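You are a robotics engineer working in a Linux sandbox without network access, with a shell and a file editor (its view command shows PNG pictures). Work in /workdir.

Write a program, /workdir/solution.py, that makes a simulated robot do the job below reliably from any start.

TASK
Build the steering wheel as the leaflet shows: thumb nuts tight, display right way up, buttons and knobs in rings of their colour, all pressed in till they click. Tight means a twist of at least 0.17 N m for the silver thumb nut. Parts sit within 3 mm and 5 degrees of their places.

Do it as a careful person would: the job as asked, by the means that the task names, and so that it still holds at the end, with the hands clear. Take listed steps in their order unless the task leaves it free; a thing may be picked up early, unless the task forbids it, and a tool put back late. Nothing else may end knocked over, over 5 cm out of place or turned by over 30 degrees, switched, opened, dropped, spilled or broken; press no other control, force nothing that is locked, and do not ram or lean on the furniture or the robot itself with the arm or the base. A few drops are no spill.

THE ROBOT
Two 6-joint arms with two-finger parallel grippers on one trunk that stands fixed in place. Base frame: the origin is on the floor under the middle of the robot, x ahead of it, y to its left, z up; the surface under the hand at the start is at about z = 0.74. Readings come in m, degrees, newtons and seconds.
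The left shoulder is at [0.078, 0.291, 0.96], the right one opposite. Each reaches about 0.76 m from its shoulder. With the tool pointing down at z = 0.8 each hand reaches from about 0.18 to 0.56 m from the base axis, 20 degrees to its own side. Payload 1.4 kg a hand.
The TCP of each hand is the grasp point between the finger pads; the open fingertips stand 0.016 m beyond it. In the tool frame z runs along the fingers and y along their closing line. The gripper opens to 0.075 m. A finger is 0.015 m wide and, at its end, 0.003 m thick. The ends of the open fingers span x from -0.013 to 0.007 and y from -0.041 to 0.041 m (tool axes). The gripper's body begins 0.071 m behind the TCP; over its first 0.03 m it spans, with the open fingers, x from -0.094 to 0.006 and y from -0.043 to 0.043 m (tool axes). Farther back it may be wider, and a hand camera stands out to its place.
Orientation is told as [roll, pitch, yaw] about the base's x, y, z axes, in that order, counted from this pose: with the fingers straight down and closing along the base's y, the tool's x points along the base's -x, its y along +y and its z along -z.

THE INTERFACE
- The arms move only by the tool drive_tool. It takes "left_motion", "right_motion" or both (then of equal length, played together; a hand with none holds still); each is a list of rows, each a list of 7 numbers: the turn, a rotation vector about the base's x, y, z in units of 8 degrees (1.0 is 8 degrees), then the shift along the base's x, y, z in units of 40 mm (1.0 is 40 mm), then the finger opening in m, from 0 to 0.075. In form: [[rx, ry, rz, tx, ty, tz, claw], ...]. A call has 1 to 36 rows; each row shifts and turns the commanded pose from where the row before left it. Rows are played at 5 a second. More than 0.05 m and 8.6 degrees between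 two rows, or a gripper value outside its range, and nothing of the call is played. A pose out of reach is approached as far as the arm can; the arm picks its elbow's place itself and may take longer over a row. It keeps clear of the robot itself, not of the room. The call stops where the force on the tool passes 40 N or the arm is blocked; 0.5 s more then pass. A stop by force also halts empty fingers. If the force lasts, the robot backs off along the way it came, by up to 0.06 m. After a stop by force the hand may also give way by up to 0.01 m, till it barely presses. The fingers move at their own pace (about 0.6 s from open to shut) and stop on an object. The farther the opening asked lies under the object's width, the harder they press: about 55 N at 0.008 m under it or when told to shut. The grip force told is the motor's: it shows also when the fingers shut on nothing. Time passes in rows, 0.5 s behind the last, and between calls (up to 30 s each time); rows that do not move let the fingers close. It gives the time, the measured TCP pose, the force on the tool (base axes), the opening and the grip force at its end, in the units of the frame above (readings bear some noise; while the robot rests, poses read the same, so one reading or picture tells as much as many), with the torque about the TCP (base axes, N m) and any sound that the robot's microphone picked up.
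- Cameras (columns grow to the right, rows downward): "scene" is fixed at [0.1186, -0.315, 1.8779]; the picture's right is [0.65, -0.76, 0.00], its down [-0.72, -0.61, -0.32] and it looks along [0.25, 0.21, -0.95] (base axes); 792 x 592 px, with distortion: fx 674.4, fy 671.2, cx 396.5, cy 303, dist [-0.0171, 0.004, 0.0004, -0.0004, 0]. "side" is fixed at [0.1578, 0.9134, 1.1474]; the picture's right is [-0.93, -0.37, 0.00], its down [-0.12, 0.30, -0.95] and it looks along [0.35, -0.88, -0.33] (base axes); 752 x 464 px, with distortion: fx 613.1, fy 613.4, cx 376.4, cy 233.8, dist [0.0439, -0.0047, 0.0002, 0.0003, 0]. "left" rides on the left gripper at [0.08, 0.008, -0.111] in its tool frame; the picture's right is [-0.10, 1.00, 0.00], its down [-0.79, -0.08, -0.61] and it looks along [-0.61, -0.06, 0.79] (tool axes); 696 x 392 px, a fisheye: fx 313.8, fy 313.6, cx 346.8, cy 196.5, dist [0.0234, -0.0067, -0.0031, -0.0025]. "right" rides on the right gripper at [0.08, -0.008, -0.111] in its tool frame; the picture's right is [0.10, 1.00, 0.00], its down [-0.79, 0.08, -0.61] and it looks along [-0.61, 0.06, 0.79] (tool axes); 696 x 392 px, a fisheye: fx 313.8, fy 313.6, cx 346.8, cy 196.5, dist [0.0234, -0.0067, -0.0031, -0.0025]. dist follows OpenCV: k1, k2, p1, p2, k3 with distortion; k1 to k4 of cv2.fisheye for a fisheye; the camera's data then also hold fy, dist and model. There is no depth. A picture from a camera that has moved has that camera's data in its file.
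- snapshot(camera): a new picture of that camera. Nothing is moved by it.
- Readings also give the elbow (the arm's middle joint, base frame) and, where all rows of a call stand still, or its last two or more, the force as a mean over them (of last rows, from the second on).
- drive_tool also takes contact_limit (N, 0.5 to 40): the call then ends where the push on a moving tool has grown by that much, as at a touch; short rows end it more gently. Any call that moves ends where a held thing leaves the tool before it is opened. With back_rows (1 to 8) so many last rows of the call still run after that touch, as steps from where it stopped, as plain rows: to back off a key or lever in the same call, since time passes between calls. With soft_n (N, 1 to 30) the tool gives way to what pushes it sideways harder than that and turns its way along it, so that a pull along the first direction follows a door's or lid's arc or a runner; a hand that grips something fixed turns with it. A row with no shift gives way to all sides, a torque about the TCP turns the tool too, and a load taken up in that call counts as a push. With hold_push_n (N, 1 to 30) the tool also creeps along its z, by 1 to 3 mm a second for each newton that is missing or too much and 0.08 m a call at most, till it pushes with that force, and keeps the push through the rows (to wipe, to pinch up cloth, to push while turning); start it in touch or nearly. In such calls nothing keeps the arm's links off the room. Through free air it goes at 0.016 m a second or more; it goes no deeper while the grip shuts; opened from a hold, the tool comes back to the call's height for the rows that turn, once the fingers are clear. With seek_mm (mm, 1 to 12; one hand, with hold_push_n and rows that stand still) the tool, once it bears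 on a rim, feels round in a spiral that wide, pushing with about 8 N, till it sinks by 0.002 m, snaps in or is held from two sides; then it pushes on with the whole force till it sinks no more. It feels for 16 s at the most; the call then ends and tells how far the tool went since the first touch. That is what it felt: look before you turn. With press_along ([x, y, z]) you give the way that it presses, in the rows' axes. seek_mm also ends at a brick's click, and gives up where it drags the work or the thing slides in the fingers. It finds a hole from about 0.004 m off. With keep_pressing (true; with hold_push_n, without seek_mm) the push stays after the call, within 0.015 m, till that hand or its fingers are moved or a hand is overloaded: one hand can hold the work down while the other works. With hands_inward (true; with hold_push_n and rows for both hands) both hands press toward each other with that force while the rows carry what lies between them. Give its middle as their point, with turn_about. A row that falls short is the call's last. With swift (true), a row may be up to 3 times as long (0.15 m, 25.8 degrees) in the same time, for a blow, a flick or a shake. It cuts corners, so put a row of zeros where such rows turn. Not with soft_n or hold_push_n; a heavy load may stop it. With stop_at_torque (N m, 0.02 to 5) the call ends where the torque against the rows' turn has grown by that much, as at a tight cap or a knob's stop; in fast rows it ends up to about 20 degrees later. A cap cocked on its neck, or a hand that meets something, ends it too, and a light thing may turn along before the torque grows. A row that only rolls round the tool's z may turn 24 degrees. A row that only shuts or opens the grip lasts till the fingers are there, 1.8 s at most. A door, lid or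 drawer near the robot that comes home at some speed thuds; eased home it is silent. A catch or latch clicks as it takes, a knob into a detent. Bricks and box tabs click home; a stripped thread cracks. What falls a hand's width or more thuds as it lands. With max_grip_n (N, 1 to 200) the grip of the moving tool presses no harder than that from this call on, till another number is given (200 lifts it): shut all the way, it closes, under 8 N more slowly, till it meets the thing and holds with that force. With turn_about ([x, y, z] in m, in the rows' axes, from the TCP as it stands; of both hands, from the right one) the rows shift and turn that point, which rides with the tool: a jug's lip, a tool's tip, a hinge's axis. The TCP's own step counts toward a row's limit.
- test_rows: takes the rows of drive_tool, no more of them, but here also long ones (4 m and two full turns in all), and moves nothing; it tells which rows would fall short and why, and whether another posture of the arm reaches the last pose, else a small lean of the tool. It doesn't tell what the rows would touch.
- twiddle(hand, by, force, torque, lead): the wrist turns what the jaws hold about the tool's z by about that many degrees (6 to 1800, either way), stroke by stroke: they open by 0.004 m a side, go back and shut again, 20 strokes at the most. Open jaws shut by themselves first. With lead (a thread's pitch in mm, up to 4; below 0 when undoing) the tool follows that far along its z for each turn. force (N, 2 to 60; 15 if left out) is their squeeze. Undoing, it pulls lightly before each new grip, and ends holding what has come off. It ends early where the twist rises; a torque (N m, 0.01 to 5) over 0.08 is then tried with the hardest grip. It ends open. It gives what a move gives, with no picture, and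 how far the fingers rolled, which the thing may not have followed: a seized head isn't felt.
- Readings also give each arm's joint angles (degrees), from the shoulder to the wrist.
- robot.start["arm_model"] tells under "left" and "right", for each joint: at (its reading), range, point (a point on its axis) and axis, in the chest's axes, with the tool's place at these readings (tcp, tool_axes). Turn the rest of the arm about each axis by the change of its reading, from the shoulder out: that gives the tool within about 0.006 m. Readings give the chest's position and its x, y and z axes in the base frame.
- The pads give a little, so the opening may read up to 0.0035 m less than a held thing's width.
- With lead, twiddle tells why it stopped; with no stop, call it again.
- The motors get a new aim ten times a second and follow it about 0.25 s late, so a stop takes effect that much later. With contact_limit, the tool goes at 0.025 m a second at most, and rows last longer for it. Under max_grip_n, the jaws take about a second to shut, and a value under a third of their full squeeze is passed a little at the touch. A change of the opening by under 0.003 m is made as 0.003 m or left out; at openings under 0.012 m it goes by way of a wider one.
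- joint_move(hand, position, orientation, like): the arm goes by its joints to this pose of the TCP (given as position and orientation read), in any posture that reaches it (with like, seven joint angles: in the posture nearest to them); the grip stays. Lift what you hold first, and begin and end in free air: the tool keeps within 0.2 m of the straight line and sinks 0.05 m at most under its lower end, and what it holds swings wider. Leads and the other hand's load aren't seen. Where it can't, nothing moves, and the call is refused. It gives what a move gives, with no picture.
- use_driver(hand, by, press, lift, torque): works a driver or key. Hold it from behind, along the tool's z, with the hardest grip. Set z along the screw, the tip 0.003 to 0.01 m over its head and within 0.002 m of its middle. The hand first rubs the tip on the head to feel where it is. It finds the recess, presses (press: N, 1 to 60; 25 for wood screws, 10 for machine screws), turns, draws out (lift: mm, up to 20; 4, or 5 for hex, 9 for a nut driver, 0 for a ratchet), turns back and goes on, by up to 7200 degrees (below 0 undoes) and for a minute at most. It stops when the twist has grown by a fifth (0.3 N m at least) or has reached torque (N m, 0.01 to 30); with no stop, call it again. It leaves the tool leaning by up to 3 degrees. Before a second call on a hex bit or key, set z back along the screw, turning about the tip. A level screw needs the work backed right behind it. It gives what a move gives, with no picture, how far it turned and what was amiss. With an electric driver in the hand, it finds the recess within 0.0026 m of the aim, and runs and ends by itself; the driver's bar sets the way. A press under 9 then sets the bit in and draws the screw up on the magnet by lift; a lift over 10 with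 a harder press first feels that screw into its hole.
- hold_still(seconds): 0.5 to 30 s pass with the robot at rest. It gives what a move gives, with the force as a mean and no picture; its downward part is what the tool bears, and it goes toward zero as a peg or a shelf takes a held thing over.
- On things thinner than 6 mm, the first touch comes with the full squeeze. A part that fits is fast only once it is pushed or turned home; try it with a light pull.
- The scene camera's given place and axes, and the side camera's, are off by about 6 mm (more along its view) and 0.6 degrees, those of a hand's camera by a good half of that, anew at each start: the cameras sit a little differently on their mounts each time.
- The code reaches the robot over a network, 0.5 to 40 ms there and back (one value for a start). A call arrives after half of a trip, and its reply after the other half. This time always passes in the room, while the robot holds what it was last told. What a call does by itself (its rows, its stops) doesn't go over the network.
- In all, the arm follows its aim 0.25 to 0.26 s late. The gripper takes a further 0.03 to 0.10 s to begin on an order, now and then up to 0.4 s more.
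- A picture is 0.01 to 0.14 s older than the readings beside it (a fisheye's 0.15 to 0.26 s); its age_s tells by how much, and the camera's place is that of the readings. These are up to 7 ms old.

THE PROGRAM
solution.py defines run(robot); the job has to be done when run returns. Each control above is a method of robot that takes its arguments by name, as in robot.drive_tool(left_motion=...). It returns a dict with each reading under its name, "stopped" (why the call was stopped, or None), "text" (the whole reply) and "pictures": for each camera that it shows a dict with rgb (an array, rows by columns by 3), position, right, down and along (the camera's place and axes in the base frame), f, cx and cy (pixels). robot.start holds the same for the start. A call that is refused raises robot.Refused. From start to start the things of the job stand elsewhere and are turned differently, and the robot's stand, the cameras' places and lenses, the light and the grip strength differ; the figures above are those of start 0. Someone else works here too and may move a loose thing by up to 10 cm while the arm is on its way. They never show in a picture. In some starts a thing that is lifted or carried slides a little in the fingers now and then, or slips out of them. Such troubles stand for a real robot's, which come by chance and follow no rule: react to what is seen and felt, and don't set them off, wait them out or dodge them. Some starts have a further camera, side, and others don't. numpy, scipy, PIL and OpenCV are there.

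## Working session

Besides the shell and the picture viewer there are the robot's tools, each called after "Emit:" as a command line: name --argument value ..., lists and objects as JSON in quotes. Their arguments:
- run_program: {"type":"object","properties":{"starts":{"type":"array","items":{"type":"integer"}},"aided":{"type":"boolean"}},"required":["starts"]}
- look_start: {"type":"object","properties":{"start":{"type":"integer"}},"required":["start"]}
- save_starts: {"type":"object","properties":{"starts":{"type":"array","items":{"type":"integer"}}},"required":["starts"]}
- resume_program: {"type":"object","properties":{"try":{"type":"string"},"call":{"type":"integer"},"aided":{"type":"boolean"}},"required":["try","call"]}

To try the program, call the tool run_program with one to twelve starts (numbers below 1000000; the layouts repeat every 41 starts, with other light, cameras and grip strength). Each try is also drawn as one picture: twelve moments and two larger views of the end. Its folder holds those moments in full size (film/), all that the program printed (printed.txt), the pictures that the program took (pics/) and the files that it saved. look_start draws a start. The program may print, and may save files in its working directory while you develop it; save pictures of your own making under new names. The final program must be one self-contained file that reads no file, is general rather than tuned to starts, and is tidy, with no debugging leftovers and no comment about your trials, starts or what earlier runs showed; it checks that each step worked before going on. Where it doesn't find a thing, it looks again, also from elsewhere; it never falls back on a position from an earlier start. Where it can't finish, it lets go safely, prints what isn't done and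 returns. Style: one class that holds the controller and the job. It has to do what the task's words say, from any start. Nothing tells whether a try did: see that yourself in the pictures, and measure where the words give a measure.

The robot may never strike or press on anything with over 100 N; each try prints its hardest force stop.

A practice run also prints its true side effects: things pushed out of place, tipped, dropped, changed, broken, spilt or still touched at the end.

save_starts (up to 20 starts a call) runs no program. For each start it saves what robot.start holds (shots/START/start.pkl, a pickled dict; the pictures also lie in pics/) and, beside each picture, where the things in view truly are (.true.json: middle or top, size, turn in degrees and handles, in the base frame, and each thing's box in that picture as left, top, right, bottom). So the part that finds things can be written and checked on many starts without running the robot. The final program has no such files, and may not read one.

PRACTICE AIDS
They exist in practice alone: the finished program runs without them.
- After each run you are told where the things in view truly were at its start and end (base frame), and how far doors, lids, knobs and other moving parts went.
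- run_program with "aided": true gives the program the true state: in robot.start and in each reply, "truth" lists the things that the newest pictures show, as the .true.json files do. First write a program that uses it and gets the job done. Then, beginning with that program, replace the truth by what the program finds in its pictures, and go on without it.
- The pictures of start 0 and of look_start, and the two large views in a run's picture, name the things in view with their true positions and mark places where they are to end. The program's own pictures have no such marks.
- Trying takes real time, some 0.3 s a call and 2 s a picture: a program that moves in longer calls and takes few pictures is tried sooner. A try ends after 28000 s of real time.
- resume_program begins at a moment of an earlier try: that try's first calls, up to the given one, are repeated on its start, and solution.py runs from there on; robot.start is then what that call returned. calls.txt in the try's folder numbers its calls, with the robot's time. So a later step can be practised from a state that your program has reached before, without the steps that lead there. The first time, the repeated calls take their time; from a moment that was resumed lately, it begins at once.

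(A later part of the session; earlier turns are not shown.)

```bash
cd /workdir; cat src/p7_core.py
```

```text
# ---------------------------------------------------------------- the controller and the job

PLAY, PLAY_MEMORY, BACKLASH = math.radians(0.35), math.radians(60), math.radians(0.12)
DETOUR = 0.7


def spread_of(*deviations):
    """A pose's covariance from three deviations in mm and three in degrees."""
    return np.diag(np.r_[np.array(deviations[:3]) * MM, np.radians(deviations[3:])] ** 2)


OFFSETS, STAND = np.diag(np.radians([0.5, 0.5, 0.5, 4, 1.7, 2]) ** 2), spread_of(2.5, 2.5, 2.5, 0, 0, 0)
FIT_NOISE = spread_of(0.25, 0.25, 0.25, 0.12, 0.12, 0.12)
SLIDE = spread_of(4, 0.7, 4, 2, 9, 3)


def lever(point, origin):
    """Turns a step about origin into the same step about point."""
    matrix = np.eye(6)
    matrix[:3, 3:] = np.cross(np.eye(3), point - origin).T
    return matrix


def upright(T):
    U, _, V = np.linalg.svd(T[:3, :3])
    return pose(T[:3, 3], U @ V)


def eased(length):
    """The shares of a way of this length after each row; no row goes farther than 1, and the first and last go less."""
    count = 1
    while True:
        speeds = np.minimum(np.minimum(np.arange(1, count + 1) / 2.0, np.arange(count, 0, -1) / 4.0), 1.0)
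        if speeds.sum() >= length:
            return np.cumsum(speeds) / speeds.sum()
        count += 1


def row_length(step):
    return max(np.linalg.norm(step[:3]) / 0.04, math.degrees(np.linalg.norm(step[3:])) / 8, 1e-6)


class Trouble(Exception):
    """A step did not come off."""


class WheelBuilder:
    """Keeps one Kalman filter over the arms' errors, the cameras' mounts and the things' poses, and does the job."""

    def __init__(self, robot):
        self.robot, self.reading = robot, robot.start
        self.fixtures, self.parts = make_fixtures(), make_parts()
        self.things = {item["name"]: item for item in self.fixtures + self.parts}
        self.known, self.seated, self.done, self.efforts, self.blocks = set(), {}, [], [], []
        self.parked, self.calibrated, self.brought, self.clicked, self.overturned = set(), set(), set(), set(), set()
        self.bare = np.zeros(GRID.shape[:2], bool)
        self.failed_holds, self.false_places = ({name: [] for name in self.things} for _ in range(2))
        self.held, self.clicks, self.random = None, 0, np.random.default_rng(0)
        self.opening = {hand: min(max(self.reading[hand + "_grip_width"], 0.0), WIDE_OPEN) for hand in HANDS}
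        self.value, self.carrier, self.slot, self.spread = {}, {}, {}, np.zeros((0, 0))
        self.told_mount, self.angles, self.aim = {}, {}, {}
        for hand in HANDS:
            told = told_tool(self.reading, hand)
            self.angles[hand], self.aim[hand] = arm_angles(hand, told), told
            self.told_mount[hand] = inverse(told) @ upright(told_camera(self.reading["pictures"][hand]))
            self.believe(hand + " offset", np.radians([0, 0, 0.6, 0, 0, 0]), OFFSETS)
            self.believe(hand + " stand", np.r_[-1.5 * MM * UP, 0, 0, 0], STAND)
            self.believe(hand + " play", np.zeros(6), np.eye(6) * PLAY ** 2)
            self.believe(hand + " camera", self.told_mount[hand], spread_of(3.5, 2.5, 4, 0.3, 0.3, 0.3), hand)
            self.believe(hand + " fingers", np.eye(4), spread_of(0.1, 0.1, 0.1, 0.05, 0.05, 0.05), hand)

    # ------------------------------------------------------------ what is believed

    def believe(self, name, value, spread, carrier=None, anchor=None):
        """Starts afresh on six unknowns: joint errors, or a pose in the room or in the carrier's tool frame.
        A pose with an anchor is known against that one."""
        if name not in self.slot:
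            self.slot[name] = slice(len(self.spread), len(self.spread) + 6)
            self.spread = np.pad(self.spread, (0, 6))
        rows = self.sensitivity(anchor, value[:3, 3]) if anchor else np.zeros((6, len(self.spread)))
        slot, shared = self.slot[name], rows @ self.spread
        self.spread[slot, :], self.spread[:, slot] = shared, shared.T
        self.spread[slot, slot] = shared @ rows.T + spread
        self.value[name], self.carrier[name] = value, carrier

    def loosen(self, name, spread):
        self.spread[self.slot[name], self.slot[name]] += spread

    def joint_error(self, hand):
        return self.value[hand + " offset"] + self.value[hand + " play"]

    def stand(self, hand):
        """How far an arm is shifted: its joints' offsets turn the tool, but leave it in place amid its reach."""
        read, true = arm_pose(hand, MIDDLE_ANGLES + np.outer((0, 1), self.value[hand + " offset"]))[0][:, :3, 3]
        return self.value[hand + " stand"][:3] + read - true

    def true_arm(self, hand, angles):
        return arm_pose(hand, angles + self.joint_error(hand), self.stand(hand))

    def read_angles(self, hand, poses):
        """What the joints read when the tool truly is at these poses."""
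        return arm_angles(hand, poses, self.stand(hand)) - self.joint_error(hand)

    def tool(self, hand):
        return self.true_arm(hand, self.angles[hand])[0]

    def base(self):
        """The thing that the seats are measured from."""
        return "wheel plate" if "wheel plate" in self.seated else "jig"

    def seat_of(self, part):
        return self.value[self.base()] @ inverse(self.things[self.base()].get("seat", np.eye(4))) @ part["seat"]

    def where(self, name):
        if name in self.seated:
            return self.seat_of(self.things[name])
        carrier = self.carrier[name]
        return self.value[name] if carrier is None else self.tool(carrier) @ self.value[name]

    def resting(self, part):
        """Where a part is, also a nut that only looks the right way up; a round part that lies is taken to have its x downward."""
        T = self.where(part["name"]) @ (NUT_OVERTURNED if part["name"] in self.overturned else np.eye(4))
        return T @ spin("z", heading(-T[2, :2]) * lies(part, T))

    def centre(self, item):
        return carry(self.where(item["name"]), middle_of(item))

    def sensitivity(self, name, point):
        """How all the unknowns move a point that rides on this pose."""
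        rows, carrier = np.zeros((6, len(self.spread))), self.carrier[name]
        frame = np.eye(3)
        if carrier is not None:
            tool, axes = self.true_arm(carrier, self.angles[carrier])
            middle, middle_axes = self.true_arm(carrier, MIDDLE_ANGLES)
            rows[:, self.slot[carrier + " offset"]] = rows[:, self.slot[carrier + " play"]] = joint_effects(axes, point)
            rows[:3, self.slot[carrier + " offset"]] -= joint_effects(middle_axes, middle[:3, 3])[:3]
            rows[:3, self.slot[carrier + " stand"]] = np.eye(3, 6)
            frame = tool[:3, :3]
        rows[:, self.slot[name]] = lever(point, self.where(name)[:3, 3]) @ np.kron(np.eye(2), frame)
        return rows

    def take_reading(self, reply):
        self.reading = reply
        self.clicks += sum(str(reply.get("heard")).count(sound) for sound in ("snap", "click"))
        for hand in HANDS:
            self.follow(hand, told_tool(reply, hand))

    def follow(self, hand, told):
        """The arm is now read at this pose; the farther it went, the less is known of the play in its joints."""
        angles = arm_angles(hand, told)
        moved = np.maximum(abs(angles - self.angles[hand]) - math.radians(0.1), 0.0)
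        kept, slot = math.exp(-np.linalg.norm(moved) / PLAY_MEMORY), self.slot[hand + " play"]
        self.value[hand + " play"] = self.value[hand + " play"] * kept
        self.spread[slot, :] *= kept
        self.spread[:, slot] *= kept
        self.loosen(hand + " play", np.diag((1 - kept ** 2) * PLAY ** 2 + np.minimum(moved, BACKLASH) ** 2))
        self.angles[hand] = angles

    # ------------------------------------------------------------ measuring in pictures

    def settle(self, seconds):
        self.take_reading(self.robot.hold_still(seconds=seconds))

    def snap(self, camera):
        if camera in HANDS and self.angles[camera][2] < math.radians(-35):
            self.settle(0.7)
        picture = self.robot.snapshot(camera=camera)["pictures"][camera]
        if camera in HANDS:
            self.follow(camera, upright(told_camera(picture)) @ inverse(self.told_mount[camera]))
        elif camera + " camera" not in self.value:
            self.believe(camera + " camera", upright(told_camera(picture)), spread_of(7, 7, 10, 0.6, 0.6, 0.6))
        return {**make_view(picture, self.where(camera + " camera"), self.own_solids(camera)), "name": camera}

    def own_solids(self, camera):
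        """The parts of the robot that may stand in a camera's way."""
        solids = []
        for hand in HANDS:
            tool, axes = self.true_arm(hand, self.angles[hand])
            solids += moved_shape(tool, gripper_solids(self.reading[hand + "_grip_width"]))
            if hand != camera:
                solids += link_solids(axes) + moved_shape(tool, [prism(rectangle(-94, 103, -45, 45), -190, -90)])
        return solids

    def things_screens(self, but=None):
        return [planes for name in sorted(self.known - {but}) for planes in screens_of(self.things[name]["shape"], self.where(name))]

    def screens(self, view, but=None):
        """The planes of the solids that may hide a thing from a view's camera."""
        own = [] if but == view["name"] + " fingers" else self.own_solids(view["name"])
        return [body["planes"] for body in own] + self.things_screens(but)

    def relation(self, view, name):
        """How the unknowns move a thing against a view's camera, and the covariance of that."""
        point = self.where(name)[:3, 3]
        rows = self.sensitivity(name, point) - self.sensitivity(view["name"] + " camera", point)
        return rows, rows @ self.spread @ rows.T + spread_of(0.05, 0.05, 0.05, 0.02, 0.02, 0.02)

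    def measure(self, view, name, shape=None, tries=0):
        """Fits a thing's edges to a view within what is known of it, beginning there and at so many random poses around."""
        T, view["camera"] = self.where(name), self.where(view["name"] + " camera")
        (rows, doubt), screens = self.relation(view, name), self.screens(view, name)
        distance = np.linalg.norm(T[:3, 3] - view["camera"][:3, 3])
        reach = int(np.clip(2.5 * math.sqrt(np.trace(doubt[:3, :3])) * view["picture"]["f"] / distance, 5, 26))
        starts = [nudge(T, step) for step in [np.zeros(6), *self.random.multivariate_normal(np.zeros(6), doubt, tries)]]
        fits = [fit_shape(view, shape or self.things[name]["shape"], T, doubt, screens, reach, start) for start in starts]
        most = max(fit["count"] for fit in fits)
        for fit in fits:
            step, whole = step_between(T, fit["pose"]), min(fit["count"] / (0.85 * most), 1.0) if fit["count"] >= 20 else 0.0
            fit.update(rows=rows, doubt=doubt, step=step, merit=fit["share"] * whole - 0.004 * step @ np.linalg.solve(doubt, step))
        return max(fits, key=lambda fit: fit["merit"])

    def accept(self, fit):
        """Lets a fit correct all that is believed."""
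        rows, doubt, information = fit["rows"], fit["doubt"], fit["information"]
        tempered = np.linalg.solve(np.eye(6) + information @ FIT_NOISE, information)
        surprise = np.linalg.solve(np.eye(6) + information @ FIT_NOISE, (inverse(doubt) + information) @ fit["step"])
        damping, gain = inverse(np.eye(6) + tempered @ doubt), self.spread @ rows.T
        change = gain @ damping @ surprise
        self.spread = self.spread - gain @ damping @ tempered @ gain.T
        self.spread = (self.spread + self.spread.T) / 2
        for name, slot in self.slot.items():
            value = self.value[name]
            self.value[name] = value + change[slot] if value.ndim == 1 else nudge(value, change[slot])

    def observe(self, view, name, slack=np.zeros((6, 6)), least=0.45, shape=None):
        """Measures a thing and, if enough of its edges are found, believes the result. It may have moved by the slack."""
        fit = self.measure(view, name, shape)
        if fit["merit"] < 0.85 and fit["count"]:
            self.loosen(name, slack)
            wider = self.measure(view, name, shape, 12)
            small = name in self.things and is_round(self.things[name]) and self.carrier[name]
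            if wider["merit"] > max(fit["merit"] + (0.2 if small else 0.08), least):
                fit = wider
            else:
                self.loosen(name, -slack)
        if fit["merit"] > least:
            self.accept(fit)
        return fit["merit"] > least

    def see(self, hand, name):
        """Measures a thing with a hand's camera; if it does not show, once more when the arm has come to rest."""
        if self.observe(self.snap(hand), name):
            return True
        self.settle(1.0)
        self.loosen(hand + " play", np.eye(6) * PLAY ** 2)
        return self.observe(self.snap(hand), name, least=0.6)

    # ------------------------------------------------------------ finding things

    def tops(self):
        names = [name for name in self.things if name in self.known and (name in self.seated or "seat" not in self.things[name])]
        return [(self.where(name), self.things[name]["top"]) for name in names if "top" in self.things[name]]

    def sockets(self, item):
        """Where a part may stand in holes: on a board, or at its seat once it has been brought there."""
        return [self.where(board["name"]) @ T for board in self.fixtures if board["name"] in self.known
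                for kind, T in board.get("sockets", ()) if kind == item.get("kind")] + (
            [self.seat_of(item) @ shift(z=item["proud"] / 2)] if item["name"] in self.brought else [])

    def is_hidden(self, view, item, T, screens):
        point = carry(T, middle_of(item))[None]
        return any(hidden(view["camera"][:3, 3], point, planes, 0.0)[0] or (planes @ np.r_[point[0], 1]).max() < 1.5 * MM for planes in screens)

    def candidates(self, view, item, near=None):
        """The poses that a thing may have in a view, each with a score for its colours and its edges."""
        view["camera"] = self.where(view["name"] + " camera")
        screens, found = self.screens(view, item["name"]), []
        blind = screens_of(self.things["leaflet"]["shape"], self.where("leaflet")) if "leaflet" in self.known else ()
        for option in sightings(view, item, self.tops() if "seat" in item else (), self.sockets(item), near, blind):
            rivals = sum(other["rest"] == option["rest"] for other in found)
            if (len(found) < 10 or rivals < 3) and not self.is_hidden(view, item, option["pose"], screens):
                reach = 10 if near else 6
                fit = fit_shape(view, item["shape"], option["pose"], spread_of(3, 3, 0.1, 0.1, 0.1, 4), screens, reach)
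                edges = (0.5 + 0.5 * min(fit["share"], 1.0)) ** (1 + is_long(item))
                found.append({**option, **fit, "item": item, "score": option["paint"] * edges})
        return found

    def spot(self, view, items):
        """Looks for these things in a view and believes those that show clearly, the large ones first."""
        before = {item["name"]: self.where(item["name"])[:3, 3] for item in items if item["name"] in self.value}

        def rank(option):
            stayed = np.linalg.norm(option["pose"][:3, 3] - before.get(option["item"]["name"], 0.0)) < 0.025
            return -option["score"] * (1.3 if stayed else 1.0)

        for _, group in itertools.groupby(items, lambda item: (item.get("kind") is None, item.get("kind") == "plate")):
            for best in sorted((option for item in group for option in self.candidates(view, item)), key=rank):
                item, T = best["item"], best["pose"]
                if (best["score"] > 0.4 and item["name"] not in self.known and not self.is_hidden(view, item, T, self.screens(view))
                        and all(np.linalg.norm(T[:3, 3] - false) > 0.025 for false in self.false_places[item["name"]])):
                    self.note(view, best)

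    def note(self, view, sighting):
        name, tilt = sighting["item"]["name"], 9 if lies(sighting["item"], sighting["pose"]) else 0.2
        if sighting["item"].get("kind") == "nut" and name in self.value and sighting["pose"][:3, 2] @ self.where(name)[:3, 2] < -0.7:
            self.overturned ^= {name}
        self.believe(name, sighting["pose"], spread_of(25, 25, 0.4, tilt, tilt, 9))
        self.known.add(name)
        rows, doubt = self.relation(view, name)
        firm = sighting["information"] + inverse(spread_of(3, 3, 3, 30, 30, 30))
        self.accept({"rows": rows, "doubt": doubt, "information": firm, "step": np.zeros(6)})

    def look_at(self, hand, target, yaw=0.0, pitch=10.0, distance=0.2):
        """A view of a point from the hand's camera, taken as nearly from this way and distance as the arm can."""
        yaws, pitches, distances = combinations(range(-120, 121, 15), range(-20, 61, 10), distance * np.array([1, 1.2, 1.5, 2]))
        leans = tool_pose((0, 0, 0), heading(target - shoulder_of(hand)) + yaws, pitches)
        cameras = leans @ self.value[hand + " camera"]
        poses = pose(target - unit(cameras[:, :3, 2] - 0.25 * cameras[:, :3, 1]) * distances[:, None] - cameras[:, :3, 3]) @ leans
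        ease = self.ease(hand, shift(z=-0.02) @ poses, WIDE_OPEN, self.obstacles())
        eyes, solids = (poses @ self.value[hand + " camera"])[:, :3, 3], self.things_screens()
        covered = sum(hidden(target, eyes, planes, margin) for planes in solids for margin in (0.0, 0.02))
        cost = 3.0 * covered + ((yaws - yaw) / 40) ** 2 + ((pitches - pitch) / 35) ** 2 + ((distances - distance) / 0.08) ** 2
        cost += 100 * np.maximum(0.5 - ease, 0)
        self.opening[hand] = WIDE_OPEN
        if ease[cost.argmin()] > 0:
            self.travel(hand, poses[cost.argmin()])
        return self.snap(hand)

    def take_turn(self, hand):
        """Makes room for this hand and, the first time, learns its errors from several views of the work."""
        self.park(other(hand))
        if hand not in self.calibrated and "jig" in self.known:
            for yaw, pitch, distance in ((0, 0, 0.3), (45, 20, 0.24), (80, -10, 0.28), (0, 35, 0.22), (-45, 20, 0.24), (-80, -10, 0.26)):
                view = self.look_at(hand, carry(self.where("jig"), (0, -0.025, 0.03)), yaw, pitch, distance)
                self.observe(view, hand + " fingers", least=0.3, shape=finger_edges(self.reading[hand + "_grip_width"]))
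                if self.observe(view, self.base()):
                    self.calibrated.add(hand)

    def distrust(self, hand):
        """Has this hand learn its errors anew."""
        self.calibrated.discard(hand)
        self.loosen(hand + " offset", 0.2 * OFFSETS)
        self.loosen(hand + " stand", STAND)

    def views_of_the_bench(self):
        """Views that show the whole bench between them: from above with the arms aside, then from the hands."""
        for hand in HANDS:
            self.park(hand)
        yield self.snap("scene")
        for hand in HANDS:
            self.take_turn(hand)
            for angle, reach in ((30, 0.4), (0, 0.55), (-30, 0.5), (-45, 0.33), (-5, 0.3)):
                target = shoulder_of(hand) * (1, 1, 0) + carry(spin("z", angle * side_of(hand)), (reach, 0, TABLE))
                yield self.look_at(hand, target, 0, 0, 0.33)
                if angle == 0:
                    yield self.snap("scene")

    def search(self, items):
        """Looks all over the bench until these things are found."""
        self.known -= {item["name"] for item in items}
        for view in self.views_of_the_bench():
            self.spot(view, [item for item in items if item["name"] not in self.known])
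            if view["name"] == "scene":
                bench = (seen_at(view, colours_of(view)["bench"], GRID) > 0.5).astype(np.uint8)
                self.bare |= cv2.morphologyEx(bench, cv2.MORPH_CLOSE, np.ones((25, 25))) > 0
            if all(item["name"] in self.known for item in items):
                return
        for item in items:
            self.false_places[item["name"]].clear()

    def inspect(self, hand, part):
        """Looks closely at a part until two views agree on it, and at what is around it."""
        name, target = part["name"], self.centre(part)
        distance = 0.19 + np.linalg.norm(corners_of(part["shape"]), axis=1).max()
        polls = [[{"pose": self.where(name), "score": 0.15}]]
        self.known.discard(name)

        def votes(option):
            return [max((other["score"] for other in poll if alike(part, other["pose"], option["pose"])), default=0.0) for poll in polls]

        for yaw in (40, -40, 0, 80):
            view = self.look_at(hand, target, yaw, 10, distance)
            for item in self.fixtures[1:3] + [self.things[self.base()]]:
                if item["name"] in self.known and np.linalg.norm(self.centre(item) - target) < 0.2:
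                    self.observe(view, item["name"], least=0.6)
            polls.append([option for option in self.candidates(view, part, (target, 0.13)) if option["share"] >= 0.45 * (part["kind"] in CLICKING)])
            best = max(polls[-1], key=lambda option: sum(votes(option)) + option["score"] / 10, default={"score": 0.0})
            if best["score"] > 0.4:
                if not (name in self.known and alike(part, best["pose"], self.where(name)) and self.observe(view, name)):
                    self.note(view, best)
                target = self.centre(part)
                if sum(vote > 0.4 for vote in votes(best)) > 1:
                    break
        if name not in self.known:
            self.false_places[name].append(target)
            raise Trouble(f"the {name} is not where it was")
        for item in self.parts:
            if item["name"] in self.known - {name, *self.seated} and np.linalg.norm(self.centre(item) - target) < 0.07:
                self.observe(view, item["name"], least=0.6)
```

```bash
cd /workdir; cat src/p8_job.py
```

```text
    # ------------------------------------------------------------ moving

    def angles_for(self, hand, T):
        """The joint readings for a true pose; rather than stretch the elbow straight, the tool leans a little."""
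        outward = spin("z", heading(T[:3, 3] - shoulder_of(hand)))
        leans = pose(carry(T, PAD)) @ outward @ spin("y", -np.arange(0, 12, 0.2)) @ outward.T @ pose(-carry(T, PAD))
        angles = self.read_angles(hand, leans @ T)
        return angles[np.argmax(np.minimum(angles[:, 2], LOWEST_ANGLES[2] + 0.02))]

    def told_for(self, hand, T):
        return arm_pose(hand, self.angles_for(hand, T))[0]

    def drive(self, hand, path, trust=0.0, **options):
        """Plays a row for each of these read poses. Trust says how far the reading at the end tells where the arm rests."""
        steps = np.array([step_between(A, B) for A, B in zip([self.aim[hand], *path], path)])
        rows = np.column_stack([np.degrees(steps[:, 3:]) / 8, steps[:, :3] / 0.04, np.full(len(path), self.opening[hand])])
        self.parked.discard(hand)
        for first in range(0, len(rows), 36):
            self.take_reading(self.robot.drive_tool(**{hand + "_motion": rows[first:first + 36].tolist()}, **options))
            if self.reading["stopped"] or any("out of reach" in key for key in self.reading):
                trust = 1.0
                break
        self.aim[hand] = nudge(path[-1], trust * step_between(path[-1], told_tool(self.reading, hand)))
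        if self.held and self.held["hand"] == hand and self.reading[hand + "_grip_width"] < 0.55 * self.held["width"]:
            name = self.held["part"]["name"]
            self.let_go(self.where(name))
            self.known.discard(name)
            raise Trouble(f"the {name} slipped out of the fingers")
        return self.reading

    def glide(self, hand, T, pace=0.12, trust=0.7, **options):
        """Goes straight to a true pose; pace is the share of a full row that each row may take."""
        step = step_between(self.aim[hand], self.told_for(hand, T))
        path = [nudge(self.aim[hand], share * step) for share in eased(row_length(step) / pace)]
        return self.drive(hand, path + path[-1:], trust, **options)

    def sink(self, hand, T, pace=0.12):
        """Glides down to a true pose, but no farther than to a firm touch."""
        return self.glide(hand, T, pace, contact_limit=15)

    def obstacles(self, but=()):
        boxes = list(self.blocks)
        for name in sorted(self.known - set(but)):
            if self.carrier[name] is None:
                boxes += boxes_of(self.things[name]["shape"], self.where(name))
        return boxes

    def spikes(self):
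        return carry(self.where("jig"), self.things["jig"]["spikes"]) if "jig" in self.known else np.zeros((1, 3))

    def gap_to_robot(self, hand, poses, points):
        """How far these points on the tool stay off the robot, truly and as its readings have it."""
        told = arm_pose(hand, self.read_angles(hand, poses))[0]
        return np.minimum(clearance(poses, points, ROBOT_BOXES, 0.03), clearance(told, points, ROBOT_BOXES, 0.03))

    def travel(self, hand, T):
        """Goes to a true pose by way of the joints, rising and swinging out as far as it takes to clear everything."""
        points = np.concatenate(gripper_points(self.opening[hand]))
        if self.held and self.held["hand"] == hand:
            part = self.held["part"]
            points = np.concatenate([points, carry(self.value[part["name"]], corners_of(part["shape"])[::3])])
        boxes, ends = self.obstacles(), np.array([self.tool(hand), T])
        best, floor = None, ends[:, 2, 3].min()
        for height, bulge in itertools.product(np.arange(floor, max(floor + 0.01, 1.02), 0.02), (0.0, 0.06)):
            raised = [self.angles_for(hand, shift(z=max(height - end[2, 3], 0.0)) @ end) for end in ends]
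            halfway = self.true_arm(hand, np.mean(raised, 0))[0]
            halfway[:2, 3] += bulge * unit(halfway[:3, 3] - shoulder_of(hand))[:2]
            corners = np.array([self.angles[hand], raised[0], self.read_angles(hand, halfway), raised[1], self.angles_for(hand, T)])
            corners[1:] = np.clip(corners[1:], LOWEST_ANGLES + 0.02, HIGHEST_ANGLES - 0.02)
            legs = [np.linspace(a, b, int(np.degrees(abs(b - a)).max() / 3) + 2)[1:] for a, b in zip(corners, corners[1:])]
            crossing = self.true_arm(hand, np.concatenate([corners[1:2], *legs[1:3]]))[0]
            gap = min(clearance(crossing, points, boxes).min(), lowest(crossing, points).min() - TABLE,
                      gap_to_spikes(crossing, self.opening[hand], self.spikes()).min(),
                      self.gap_to_robot(hand, crossing, points).min() * 3)
            if best is None or gap > best[0] + 1 * MM:
                best = gap, legs
            if gap > 0.025:
                break
        way = [self.aim[hand], *arm_pose(hand, np.concatenate(best[1]))[0]]
        steps = [step_between(A, B) for A, B in zip(way, way[1:])]
        ends = np.cumsum([row_length(step) for step in steps])
        places = np.interp(eased(ends[-1] / 0.9) * ends[-1], np.r_[0, ends], np.arange(len(way)))
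        path = [nudge(way[index], (place - index) * steps[index])
                for place, index in zip(places, np.minimum(places.astype(int), len(steps) - 1))]
        if self.drive(hand, path + path[-1:], 0.4)["stopped"]:
            raise Trouble("the arm was stopped on its way")

    def grasp(self, hand, opening):
        self.opening[hand] = min(opening, WIDE_OPEN)
        return self.drive(hand, [self.aim[hand]])[hand + "_grip_width"]

    def park(self, hand):
        if hand not in self.parked:
            self.travel(hand, tool_pose((0.17, 0.56 * side_of(hand), 0.97), 70 * side_of(hand), 8))
            self.parked.add(hand)

    def rise(self, hand, height, pace=0.4):
        self.glide(hand, shift(z=height) @ self.tool(hand), pace)

    def push(self, hand, force, rows=6, **options):
        """Presses straight down with this force."""
        return self.drive(hand, [self.aim[hand]] * rows, 1.0, hold_push_n=force, press_along=[0, 0, -1], **options)

    def touch_down(self, hand, distance):
        """Comes to rest gently on what lies about this far below."""
        floor, rows = self.tool(hand)[2, 3] - distance - 0.012, int(distance / 0.003) + 4
        for _ in range(10):
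            height = self.tool(hand)[2, 3]
            self.push(hand, 3, rows)
            rows = 6
            if not floor < self.tool(hand)[2, 3] < height - 1.5 * MM:
                return

    def press(self, hand, most):
        """Presses straight down from a touch, ever harder until a click or this force, and lets up again.
        The wrist is soft, so each joint is aimed beyond its place by as much as it gives under that force."""
        start, clicks = self.aim[hand], self.clicks
        angles = arm_angles(hand, start)
        give = -GIVE * joint_effects(arm_pose(hand, angles)[1], carry(start, PAD))[2]
        for force in range(6, most + 1, 6):
            self.drive(hand, arm_pose(hand, angles + np.outer((force - 3, force, force), give))[0])
            if self.clicks > clicks or self.reading["stopped"]:
                break
        step = step_between(self.aim[hand], start)
        self.drive(hand, [nudge(self.aim[hand], share * step) for share in eased(row_length(step) / 0.5)], 1.0)

    # ------------------------------------------------------------ planning

    def ease(self, hand, poses, openings, boxes):
        """How easily the hand takes each of these poses: 1 with room to spare, below 0 not at all."""
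        room = np.minimum(*(joint_room(self.read_angles(hand, shift(z=rise) @ poses)) for rise in (0.0, 0.035)))
        result = np.minimum(room / 16, 1.0)
        sizes = np.round(np.broadcast_to(openings, len(poses)) / 0.003)
        for size in np.unique(sizes[result > 0]):
            chosen = (result > 0) & (sizes == size)
            tools, (tips, shanks, body) = poses[chosen], gripper_points(size * 0.003)
            finger_gap = np.minimum.reduce([clearance(shift(z=3 * MM) @ tools, tips, boxes, 0.005), lowest(tools, tips) - TABLE + 3 * MM,
                                            clearance(tools, shanks, boxes, 0.005), lowest(tools, shanks) - TABLE + 1 * MM])
            body_gap = np.minimum.reduce([clearance(tools, body, boxes, 0.016), lowest(tools, body) - TABLE,
                                          gap_to_spikes(tools, size * 0.003, self.spikes()) - 3 * MM, self.gap_to_robot(hand, tools, body)])
            result[chosen] = np.minimum.reduce([result[chosen], finger_gap / 0.004, body_gap / 0.015])
        return result

    def costs(self, hand, places, ways, boxes, spare=SPARE, least=0.1):
        """What it costs to hold a part at each place in each of these ways, with the fingers open by spare more."""
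        poses = (places[:, None] @ ways["poses"]).reshape(-1, 4, 4)
        ease = self.ease(hand, poses, opening_for(poses, np.tile(ways["widths"], len(places)), spare), boxes)
        cost = 1.5 * (1 - ease) ** 2 + 0.06 * abs(arm_angles(hand, poses)[:, 5]) + np.where(ease > least, 0.0, np.inf)
        return cost.reshape(len(places), len(ways["poses"]))

    def taking_costs(self, hand, part, places, ways, boxes):
        """The same for a part's own holds, which are made for a part that stands level or for a round one that lies."""
        suits = np.where(ways["lying"], lies(part, places)[:, None], places[:, 2:3, 2] > 0.97)
        return np.where(suits, self.costs(hand, places, ways, boxes) + ways["fault"], np.inf)

    def seats(self, part):
        return self.seat_of(part) @ spin("z", part["turns"])

    def seating_costs(self, hand, part, ways, boxes):
        """What it costs to seat a part in each of its turns and each of these ways."""
        raised = {**ways, "poses": shift(z=overhang(ways)) @ ways["poses"]}
        engages = (ways["poses"][:, 2, 2] < -0.22) & (overhang(ways) < part["depth"] - 1.5 * MM)
        return np.where(engages, self.costs(hand, self.seats(part), raised, boxes, 0.008, 0.22), np.inf)

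    def assembly(self, part):
        """Boxes around all that is built before a part's turn."""
        earlier = self.parts[:[item["name"] for item in self.parts].index(part["name"])]
        return [box for item in earlier if item["kind"] != part["kind"] or item["kind"] == "plate"
                for box in boxes_of(item["shape"], self.seat_of(item))]

    def free_places(self, part):
        """Poses on bare bench, among the other things and in reach, in which a part may be laid down."""
        points, corners = GRID[::6, ::6].reshape(-1, 3), corners_of(part["shape"])
        size = np.linalg.norm(corners[:, :2], axis=1).max()
        boxes = self.obstacles([part["name"]]) + self.assembly(self.parts[-1]) + ROBOT_BOXES
        room = cv2.distanceTransform(self.bare.astype(np.uint8), cv2.DIST_L2, 5)[::6, ::6].ravel() * GRID_STEP
        room = np.minimum(room, clearance(pose(points), np.zeros((1, 3)), boxes, 0.2))
        reach = np.min([abs(np.linalg.norm((points - shoulder_of(hand))[:, :2], axis=1) - 0.33) for hand in HANDS], axis=0)
        merit = np.where((room > 0.022 + 0.3 * size) & (reach < 0.25), np.minimum(room - size, 0.045) - reach / 10, -np.inf)
        rests = [part["rests"][index] for index in part["lay"]]
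        if is_round(part) and self.resting(part)[2, 2] < -0.5:
            rests.append(shift(z=2 * MM) @ rests[1] @ spin("y", 13))
        rests = [spin("z", yaw) @ rest for rest in rests for yaw in ((0,) if is_round(part) and not lies(part, rest) else range(0, 360, 20))]
        places = []
        while len(places) < 24 * len(rests) and merit.max() > -np.inf:
            point = points[merit.argmax()]
            places += [pose(point) @ rest for rest in rests]
            merit[np.linalg.norm(points - point, axis=1) < 0.055] = -np.inf
        places = np.array(places).reshape(-1, 4, 4)
        return places[clearance(places, np.concatenate([corners, corners / 2]), boxes) > 0.014]

    def stopovers(self, part, boxes):
        """Free places for a part, and what it costs to bring it from each to its seat, with one more stop at most."""
        places, ways, tables = self.free_places(part), part["holds"], []
        for hand in HANDS:
            seating, useful = self.seating_costs(hand, part, ways, boxes).min(0), ways["lying"].copy()
            for cost in (seating + ways["fault"], ways["fault"] + 0.3 * self.random.random(len(seating))):
                useful[np.argsort(cost)[:40]] = True
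            tables.append((self.taking_costs(hand, part, places, some(ways, useful), boxes), seating[useful]))
        taking, seating = (np.concatenate(column, -1) for column in zip(*tables))
        onward = (taking + (taking + seating).min(1, keepdims=True)).min(0, initial=np.inf) + DETOUR
        return places, (taking + np.minimum(seating, onward)).min(1) + DETOUR

    def plan(self, part, aside, favourite=None):
        """The hand and the hold to take a part with, for its seat or for a place from which it is easier to; None if there is none."""
        T, now = self.resting(part), self.obstacles([part["name"]])
        later, options = now + self.assembly(part) * aside, []

        def offer(hand, ways, costs, straight):
            costs = costs + 0.3 * (favourite == other(hand))
            for failed_hand, failed in self.failed_holds[part["name"]]:
                costs += 0.8 * (failed_hand == hand) * (np.linalg.norm((T @ ways["poses"] - failed) * (1, 1, 1, 30), axis=(1, 2)) < 0.7)
            if len(costs):
                options.append({**some(ways, costs.argmin()), "hand": hand, "cost": costs.min(), "straight": straight})

        def cheapest():
            return min(options, key=lambda option: option["cost"], default={"cost": np.inf})

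        taking = {hand: self.taking_costs(hand, part, T[None], part["holds"], now)[0] for hand in HANDS}
        for hand in HANDS * (not aside):
            offer(hand, part["holds"], taking[hand] + self.seating_costs(hand, part, part["holds"], now).min(0), True)
        if cheapest()["cost"] > DETOUR + 0.4 and min(costs.min() for costs in taking.values()) < np.inf:
            places, remaining = self.stopovers(part, later)
            for hand in HANDS:
                best = np.argsort(taking[hand])[:min(60, np.isfinite(taking[hand]).sum())]
                laying = self.costs(hand, places, some(part["holds"], best), later) + remaining[:, None]
                offer(hand, some(part["holds"], best), taking[hand][best] + laying.min(0, initial=np.inf), False)
        if cheapest()["cost"] > 2.2 and "core" in part:
            ways = rough_holds(part, T, top_under(T[:3, 3], self.tops())[0])
            for hand in HANDS:
                offer(hand, ways, self.costs(hand, T[None], ways, now)[0] + ways["fault"] + 2.0, False)
        return cheapest() if cheapest()["cost"] < np.inf else None

    def plan_load(self, aside):
        """Where to take the held part: a free place, or None for its seat."""
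        hand, part = self.held["hand"], self.held["part"]
        way, boxes = self.load_way(), self.obstacles() + self.assembly(part) * aside
        straight = self.seating_costs(hand, part, way, boxes).min() if self.held["square"] and not aside else np.inf
        if straight < 1.0:
            return None
        places, remaining = self.stopovers(part, boxes)
        laying = self.costs(hand, places, way, boxes)[:, 0] + np.minimum(remaining, 9.0)
        if min(straight, laying.min(initial=np.inf)) == np.inf:
            raise Trouble(f"the {part['name']} is held askew")
        return None if straight < laying.min(initial=np.inf) else places[laying.argmin()]

    def plan_drag(self, part):
        """The hand, its first pose and its way for dragging a part, and where that part will end as it trails behind.
        The taller the part, the nearer its middle the fingers must bear, or it tips."""
        T, boxes, corners = self.resting(part), self.obstacles([part["name"]]), corners_of(part["shape"])
        top, long = np.r_[self.centre(part)[:2], carry(T, corners)[:, 2].max()], is_long(part)
        rim, drags, options = np.zeros((1, 3)), [], []
        if "top" in part and T[2, 2] > 0.9:
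            outline, height, _ = part["top"]
            rim = (carry(T, halo(outline, height, -8)) - top) * (1, 1, 0)
            rim *= (30 - height) * MM / max(abs(rim).max(), 0.03)
        for angle, length, share in itertools.product(range(0, 360, 15), (0.03, 0.05, 0.07), (1, -1 if long else 0.4)):
            move = carry(spin("z", angle), (length, 0, 0))
            lead = share * (unit(T[:3, 0] * (1, 1, 0)) * 0.028 if long else rim[np.argmax(rim @ move)])
            tail, path = top - lead, []
            for spot in np.linspace(top + lead, top + lead + move, 8):
                tail = spot - unit(spot - tail) * 2 * np.linalg.norm(lead)
                path.append(pose(spot) @ spin("z", long * (heading(spot - tail) - heading(lead))) @ pose(-top - lead) @ T)
            gaps = clearance(np.array(path), corners, boxes, 0.004)
            if gaps.min() >= gaps[0] and unit(lead) @ unit(move) > -0.4:
                for hand in HANDS:
                    out = (path[-1][:3, 3] - shoulder_of(hand)) * (1, 1, 0)
                    effort = abs(np.linalg.norm(out) - 0.35) + 0.07 * long * abs(unit(out) @ path[-1][:3, 1])
                    drags.append((effort + 0.01 * self.random.random(), hand, top + lead, move, path[-1]))
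        leans = touching(tool_pose((0, 0, 0), *combinations(range(0, 360, 15), range(-20, 51, 10), range(-70, 71, 10))))
        for effort, hand, spot, move, end in sorted(drags, key=lambda drag: drag[0])[:24]:
            costs = self.costs(hand, pose(np.linspace(spot, spot + move, 3)), {"poses": leans, "widths": np.zeros(len(leans))}, boxes, 0.0)
            costs = costs.max(0) + leans[:, 2, 2]
            options.append((costs.min() + 30 * effort, hand, pose(spot) @ leans[costs.argmin()], move, end))
        best = min(options, key=lambda option: option[0], default=[np.inf])
        if best[0] == np.inf:
            raise Trouble(f"no hand reaches the {part['name']}")
        return best[1:]

    def load_way(self):
        return one_way(inverse(self.value[self.held["part"]["name"]]), self.held["width"])

    def is_hemmed_in(self, part):
        """Whether what is built before a part's turn would cover it or make it hard to take."""
        gone = [item["name"] for item in self.parts if item["kind"] != part["kind"]] + [part["name"]]
        now, built, T = self.obstacles(gone), self.assembly(part), self.resting(part)
        rough = rough_holds(part, T, top_under(T[:3, 3], self.tops())[0]) if "core" in part else some(part["holds"], [])

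        def easiest(boxes):
            return min(np.r_[self.taking_costs(hand, part, T[None], part["holds"], boxes)[0],
                             self.costs(hand, T[None], rough, boxes)[0] + rough["fault"] + DETOUR].min() for hand in HANDS)

        return clearance(T[None], corners_of(part["shape"]), built)[0] < 0.002 or easiest(now + built) >= max(easiest(now) + 0.3, 1.0)
```

```bash
cd /workdir; sed -n 1,230p src/p9_steps.py
```

```text
    # ------------------------------------------------------------ taking and laying down

    def locate(self, part, aside):
        """Looks closely at a part with the hand that is to take it, and gives the plan for that."""
        if part["name"] not in self.known:
            self.search([part])
        if part["name"] not in self.known:
            raise Trouble(f"the {part['name']} is nowhere to be seen")
        way, looked = self.plan(part, aside), []
        hand = way["hand"] if way else min(HANDS, key=lambda hand: np.linalg.norm(self.centre(part) - shoulder_of(hand)))
        while hand not in looked:
            looked.append(hand)
            self.take_turn(hand)
            self.inspect(hand, part)
            way = self.plan(part, aside, hand)
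            hand = way["hand"] if way else hand
        self.take_turn(hand)
        return way

    def approach(self, hand, name, hold, opening):
        """Brings the tool to just over a pose on a thing, looking at that thing on the way down."""
        def above(height):
            T = self.resting(self.things[name]) @ hold
            return pose(height * unit(UP - T[2, 1] * T[:3, 1])) @ T

        self.opening[hand] = min(opening, WIDE_OPEN)
        self.travel(hand, above(0.045))
        for height in (0.022, 0.011):
            if not self.see(hand, name):
                raise Trouble(f"the {name} does not show under the fingers")
            self.sink(hand, above(height), 0.15)
        return above

    def hover(self, hand, T, point):
        """Creeps up to a true pose until this point on the tool is over its place, and gives the step that is left there."""
        for _ in range(3):
            self.sink(hand, T, 0.05)
            miss = step_between(self.tool(hand) @ pose(point), T @ pose(point))
            if np.linalg.norm(miss[:2]) < 1 * MM:
                break
        return miss

    def pick(self, part, way):
        """Takes a part in the planned way, lifts it and sees how it sits in the fingers."""
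        name, hand, hold = part["name"], way["hand"], self.resting(part) @ way["poses"]
        opening = float(opening_for(hold, way["widths"]))
        self.failed_holds[name].append((hand, hold))
        above = self.approach(hand, name, way["poses"], opening)
        self.sink(hand, above(0.0))
        if self.tool(hand)[2, 3] > above(0.007)[2, 3]:
            raise Trouble(f"the fingers met something beside the {name}")
        source, width = self.resting(part), self.grasp(hand, 0.0)
        in_hand = inverse(self.tool(hand)) @ source
        if not 0.8 * part["holds"]["widths"].min() - 1 * MM < width < 1.1 * way["widths"] + 3 * MM:
            self.grasp(hand, opening)
            raise Trouble(f"the fingers did not shut on the {name}")
        self.believe(name, in_hand, spread_of(1.5, 1.5, 1.5, 2, 3, 2), hand)
        self.overturned.discard(name)
        self.held = {"hand": hand, "part": part, "width": width, "source": source, "taken at": self.tool(hand), "square": False}
        if source[2, 3] > TABLE + 0.018 and "blocks" in part:
            self.blocks.append(box_around(carry(source, at_height(part["blocks"], 0) * MM), heading(source[:3, 0])))
        self.rise(hand, 0.035, 0.3)
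        self.held["width"] = self.reading[hand + "_grip_width"]
        view, square = self.snap(hand), squared(part, in_hand, self.held["width"])
        if square is not None:
            to_beat = -1.0 if alike(part, in_hand, square) else self.measure(view, name)["merit"] - 0.1
            self.believe(name, square, spread_of(1.5, 1.0, 1.5, 1.5, 3, 1.5), hand)
            self.held["square"] = self.measure(view, name)["merit"] > to_beat
        if not self.held["square"]:
            self.believe(name, in_hand, spread_of(1.5, 1.5, 1.5, 3, 3, 3), hand)
        self.observe(view, name, SLIDE if self.held["square"] else spread_of(3, 3, 3, 12, 12, 12))
        self.failed_holds[name].pop()
        self.clicked.discard(name)
        under_robot = ROBOT_FRONT + 0.015 - carry(self.where(name), corners_of(part["shape"]))[:, 0].min()
        if under_robot > 0:
            self.glide(hand, shift(under_robot) @ self.tool(hand), 0.3)

    def drag(self, part):
        """Draws a part that no hand can take into easier reach, with the shut fingers on its top."""
        name, T = part["name"], self.resting(part)
        hand, start, move, end = self.plan_drag(part)
        self.take_turn(hand)
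        above = self.approach(hand, name, inverse(T) @ start, 0.0)
        self.hover(hand, shift(z=5 * MM) @ above(0.0), PAD)
        self.touch_down(hand, 0.005)
        self.glide(hand, pose(1.15 * move) @ self.tool(hand), 0.1, 1.0, hold_push_n=5, press_along=[0, 0, -1])
        self.rise(hand, 0.04)
        self.believe(name, end, spread_of(20, 20, 3, 5, 5, 20))

    def load_at(self, T, height=0.0):
        """The tool's pose that puts the held part this high over the pose T."""
        return shift(z=height) @ T @ inverse(self.value[self.held["part"]["name"]])

    def let_go(self, T):
        """The held part is at T from now on."""
        self.believe(self.held["part"]["name"], T, spread_of(3, 3, 3, 3, 3, 5), anchor=self.held["hand"] + " fingers")
        self.held = None

    def release(self, T):
        hand, width = self.held["hand"], self.held["width"]
        self.let_go(T)
        self.grasp(hand, width + 0.011)
        self.rise(hand, 0.04)

    def lay_down(self, place):
        """Sets the held part down at this pose, by feel."""
        hand, name = self.held["hand"], self.held["part"]["name"]
        self.travel(hand, self.load_at(place, 0.03))
        self.observe(self.snap(hand), name, SLIDE)
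        self.sink(hand, self.load_at(place, 0.012))
        self.touch_down(hand, 0.012)
        self.release(place)

    # ------------------------------------------------------------ seating

    def see_base(self, view):
        return self.observe(view, self.base(), spread_of(0.6, 0.6, 0.3, 0.2, 0.2, 0.5))

    def look_at_work(self, hand):
        """Measures the held part and the work in one view, and tells whether the work showed."""
        view, name = self.snap(hand), self.held["part"]["name"]
        self.loosen(name, spread_of(0.2, 0.1, 0.2, 0.2, 0.4, 0.2))
        self.observe(view, name, SLIDE)
        return self.see_base(view)

    def height_over_seat(self):
        """How high the held part is over its seat, as read and as seen; the arm may be bent by a load, so nothing is learnt."""
        hand, part = self.held["hand"], self.held["part"]
        value, spread = dict(self.value), self.spread.copy()
        read = step_between(self.seat_of(part), self.where(part["name"]))
        self.loosen(hand + " play", np.eye(6) * PLAY ** 2)
        self.look_at_work(hand)
        seen = step_between(self.seat_of(part), self.where(part["name"]))
        self.value, self.spread = value, spread
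        return (read[2] + seen[2]) / 2 if np.linalg.norm(seen[:2]) < 8 * MM else np.inf

    def insert(self):
        """Brings the held part over its seat and lets it find its way in."""
        hand, part, clicks = self.held["hand"], self.held["part"], self.clicks
        name, depth, plate = part["name"], part["depth"], part["kind"] == "plate"
        proud = 0.0 if plate else max(part["proud"], overhang(self.load_way())[0])
        twist = spin("z", part["turns"][self.seating_costs(hand, part, self.load_way(), self.obstacles()).argmin()])

        def above(height):
            """A leaning tool slides forward when it touches, so it aims a little short."""
            T = self.load_at(self.seat_of(part) @ twist, depth + height)
            return shift(*-4 * MM * T[:2, 2] * np.linalg.norm(T[:2, 2])) @ T

        def is_in(share):
            return self.clicks > clicks or self.height_over_seat() < proud + share * (depth - proud)

        top = max(0.04, self.seat_of(part)[2, 3] + 0.085 - (above(0.0) @ self.value[hand + " camera"])[2, 3])
        self.travel(hand, above(top))
        self.brought.add(name)
        for width in (5, 7, 9):
            seen = self.look_at_work(hand)
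            for height in (top / 2, 0.009):
                self.sink(hand, above(height), 0.15)
                seen |= self.look_at_work(hand)
            if not seen:
                self.distrust(hand)
                raise Trouble(f"the seat of the {name} does not show")
            aside = shift(*self.random.normal(0, 1.3 * MM, 2) * (plate and width > 5))
            miss = self.hover(hand, aside @ above(0.004), self.value[name][:3, 3])
            if np.linalg.norm(miss[:2]) > 4 * MM or np.linalg.norm(miss[3:]) > math.radians(9):
                raise Trouble(f"the {name} cannot be brought over its seat")
            self.touch_down(hand, depth - proud + 0.004)
            if is_in(0.35):
                return
            self.push(hand, 8, 2, seek_mm=width)
            if is_in(0.4 if plate else 0.55):
                return
            self.push(hand, 2)
            self.rise(hand, max(above(0.7 * top)[2, 3] - self.tool(hand)[2, 3], 0.005), 0.15)
        raise Trouble(f"the {name} does not go in")

    def seat(self):
        """Seats the held part, tries to press it home at once, and lets it go."""
        hand, part, clicks = self.held["hand"], self.held["part"], self.clicks
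        self.insert()
        if part["kind"] in CLICKING and self.clicks == clicks:
            self.press(hand, 30)
        if self.clicks > clicks:
            self.clicked.add(part["name"])
        self.push(hand, 2)
        self.release(self.where(part["name"]))
        return hand

    def seen_at_seat(self, hand, part):
        """How far a part is seen from its seat, in the room's axes; None where it does not show there."""
        view = self.snap(hand)
        self.see_base(view)
        view["camera"], seat = self.where(hand + " camera"), self.seat_of(part)
        screens, doubt = self.screens(view, part["name"]), spread_of(0.6, 0.6, 4, 1.5, 1.5, 1)
        fits = [fit_shape(view, part["shape"], seat, doubt, screens, 6, shift(z=z) @ seat) for z in np.arange(0, 0.013, 0.003)]
        fits = [fit for fit in fits if fit["share"] > part["shows"] and fit["count"] > 15 and fit["pose"][2, 3] > seat[2, 3] - 4.5 * MM]
        return step_between(seat, max(fits, key=lambda fit: fit["share"])["pose"]) if fits else None

    def confirm(self, hand, part):
        """Counts a part as seated if it is seen down at its seat, from where the hand is or from elsewhere; gives its height there."""
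        name = part["name"]
        self.seated.pop(name, None)
        self.known.add(name)
        self.believe(name, self.seat_of(part), spread_of(0.5, 0.5, 0.3, 0.15, 0.15, 1), anchor=self.base())
        for yaw in (None, 50, -50):
            if yaw is not None:
                self.look_at(hand, self.seat_of(part)[:3, 3], yaw, 20, 0.17 + np.linalg.norm(corners_of(part["shape"]), axis=1).max())
            off = self.seen_at_seat(hand, part)
            if off is not None and off[2] < part["proud"] + 3 * MM:
                self.seated[name] = off[2]
                return off[2]
        raise Trouble(f"the {name} does not sit at its seat")

    def press_home(self, part):
        """Presses on a seated part with the shut fingers until it clicks, and gives the hand that did."""
        point, clicks = self.seat_of(part)[:3, 3] + corners_of(part["shape"])[:, 2].max() * UP, self.clicks
        leans = touching(tool_pose((0, 0, 0), *combinations(ANY_TURN, range(-12, 51, 6))))
        way = {"poses": leans, "widths": np.zeros(len(leans))}
        costs = {hand: self.costs(hand, pose([point + 4 * MM * UP]), way, self.obstacles(), 0.0)[0] + 3 * leans[:, 2, 2]
                 + 0.2 * (hand in self.parked) for hand in HANDS}
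        hand = min(HANDS, key=lambda hand: costs[hand].min())
        if costs[hand].min() == np.inf:
            raise Trouble(f"no hand can press the {part['name']}")
        on_base = inverse(self.where(self.base())) @ pose(point) @ leans[costs[hand].argmin()]
        self.take_turn(hand)
        self.approach(hand, self.base(), on_base, 0.0)
        self.touch_down(hand, 0.011)
        if self.clicks == clicks:
            self.press(hand, 54)
```

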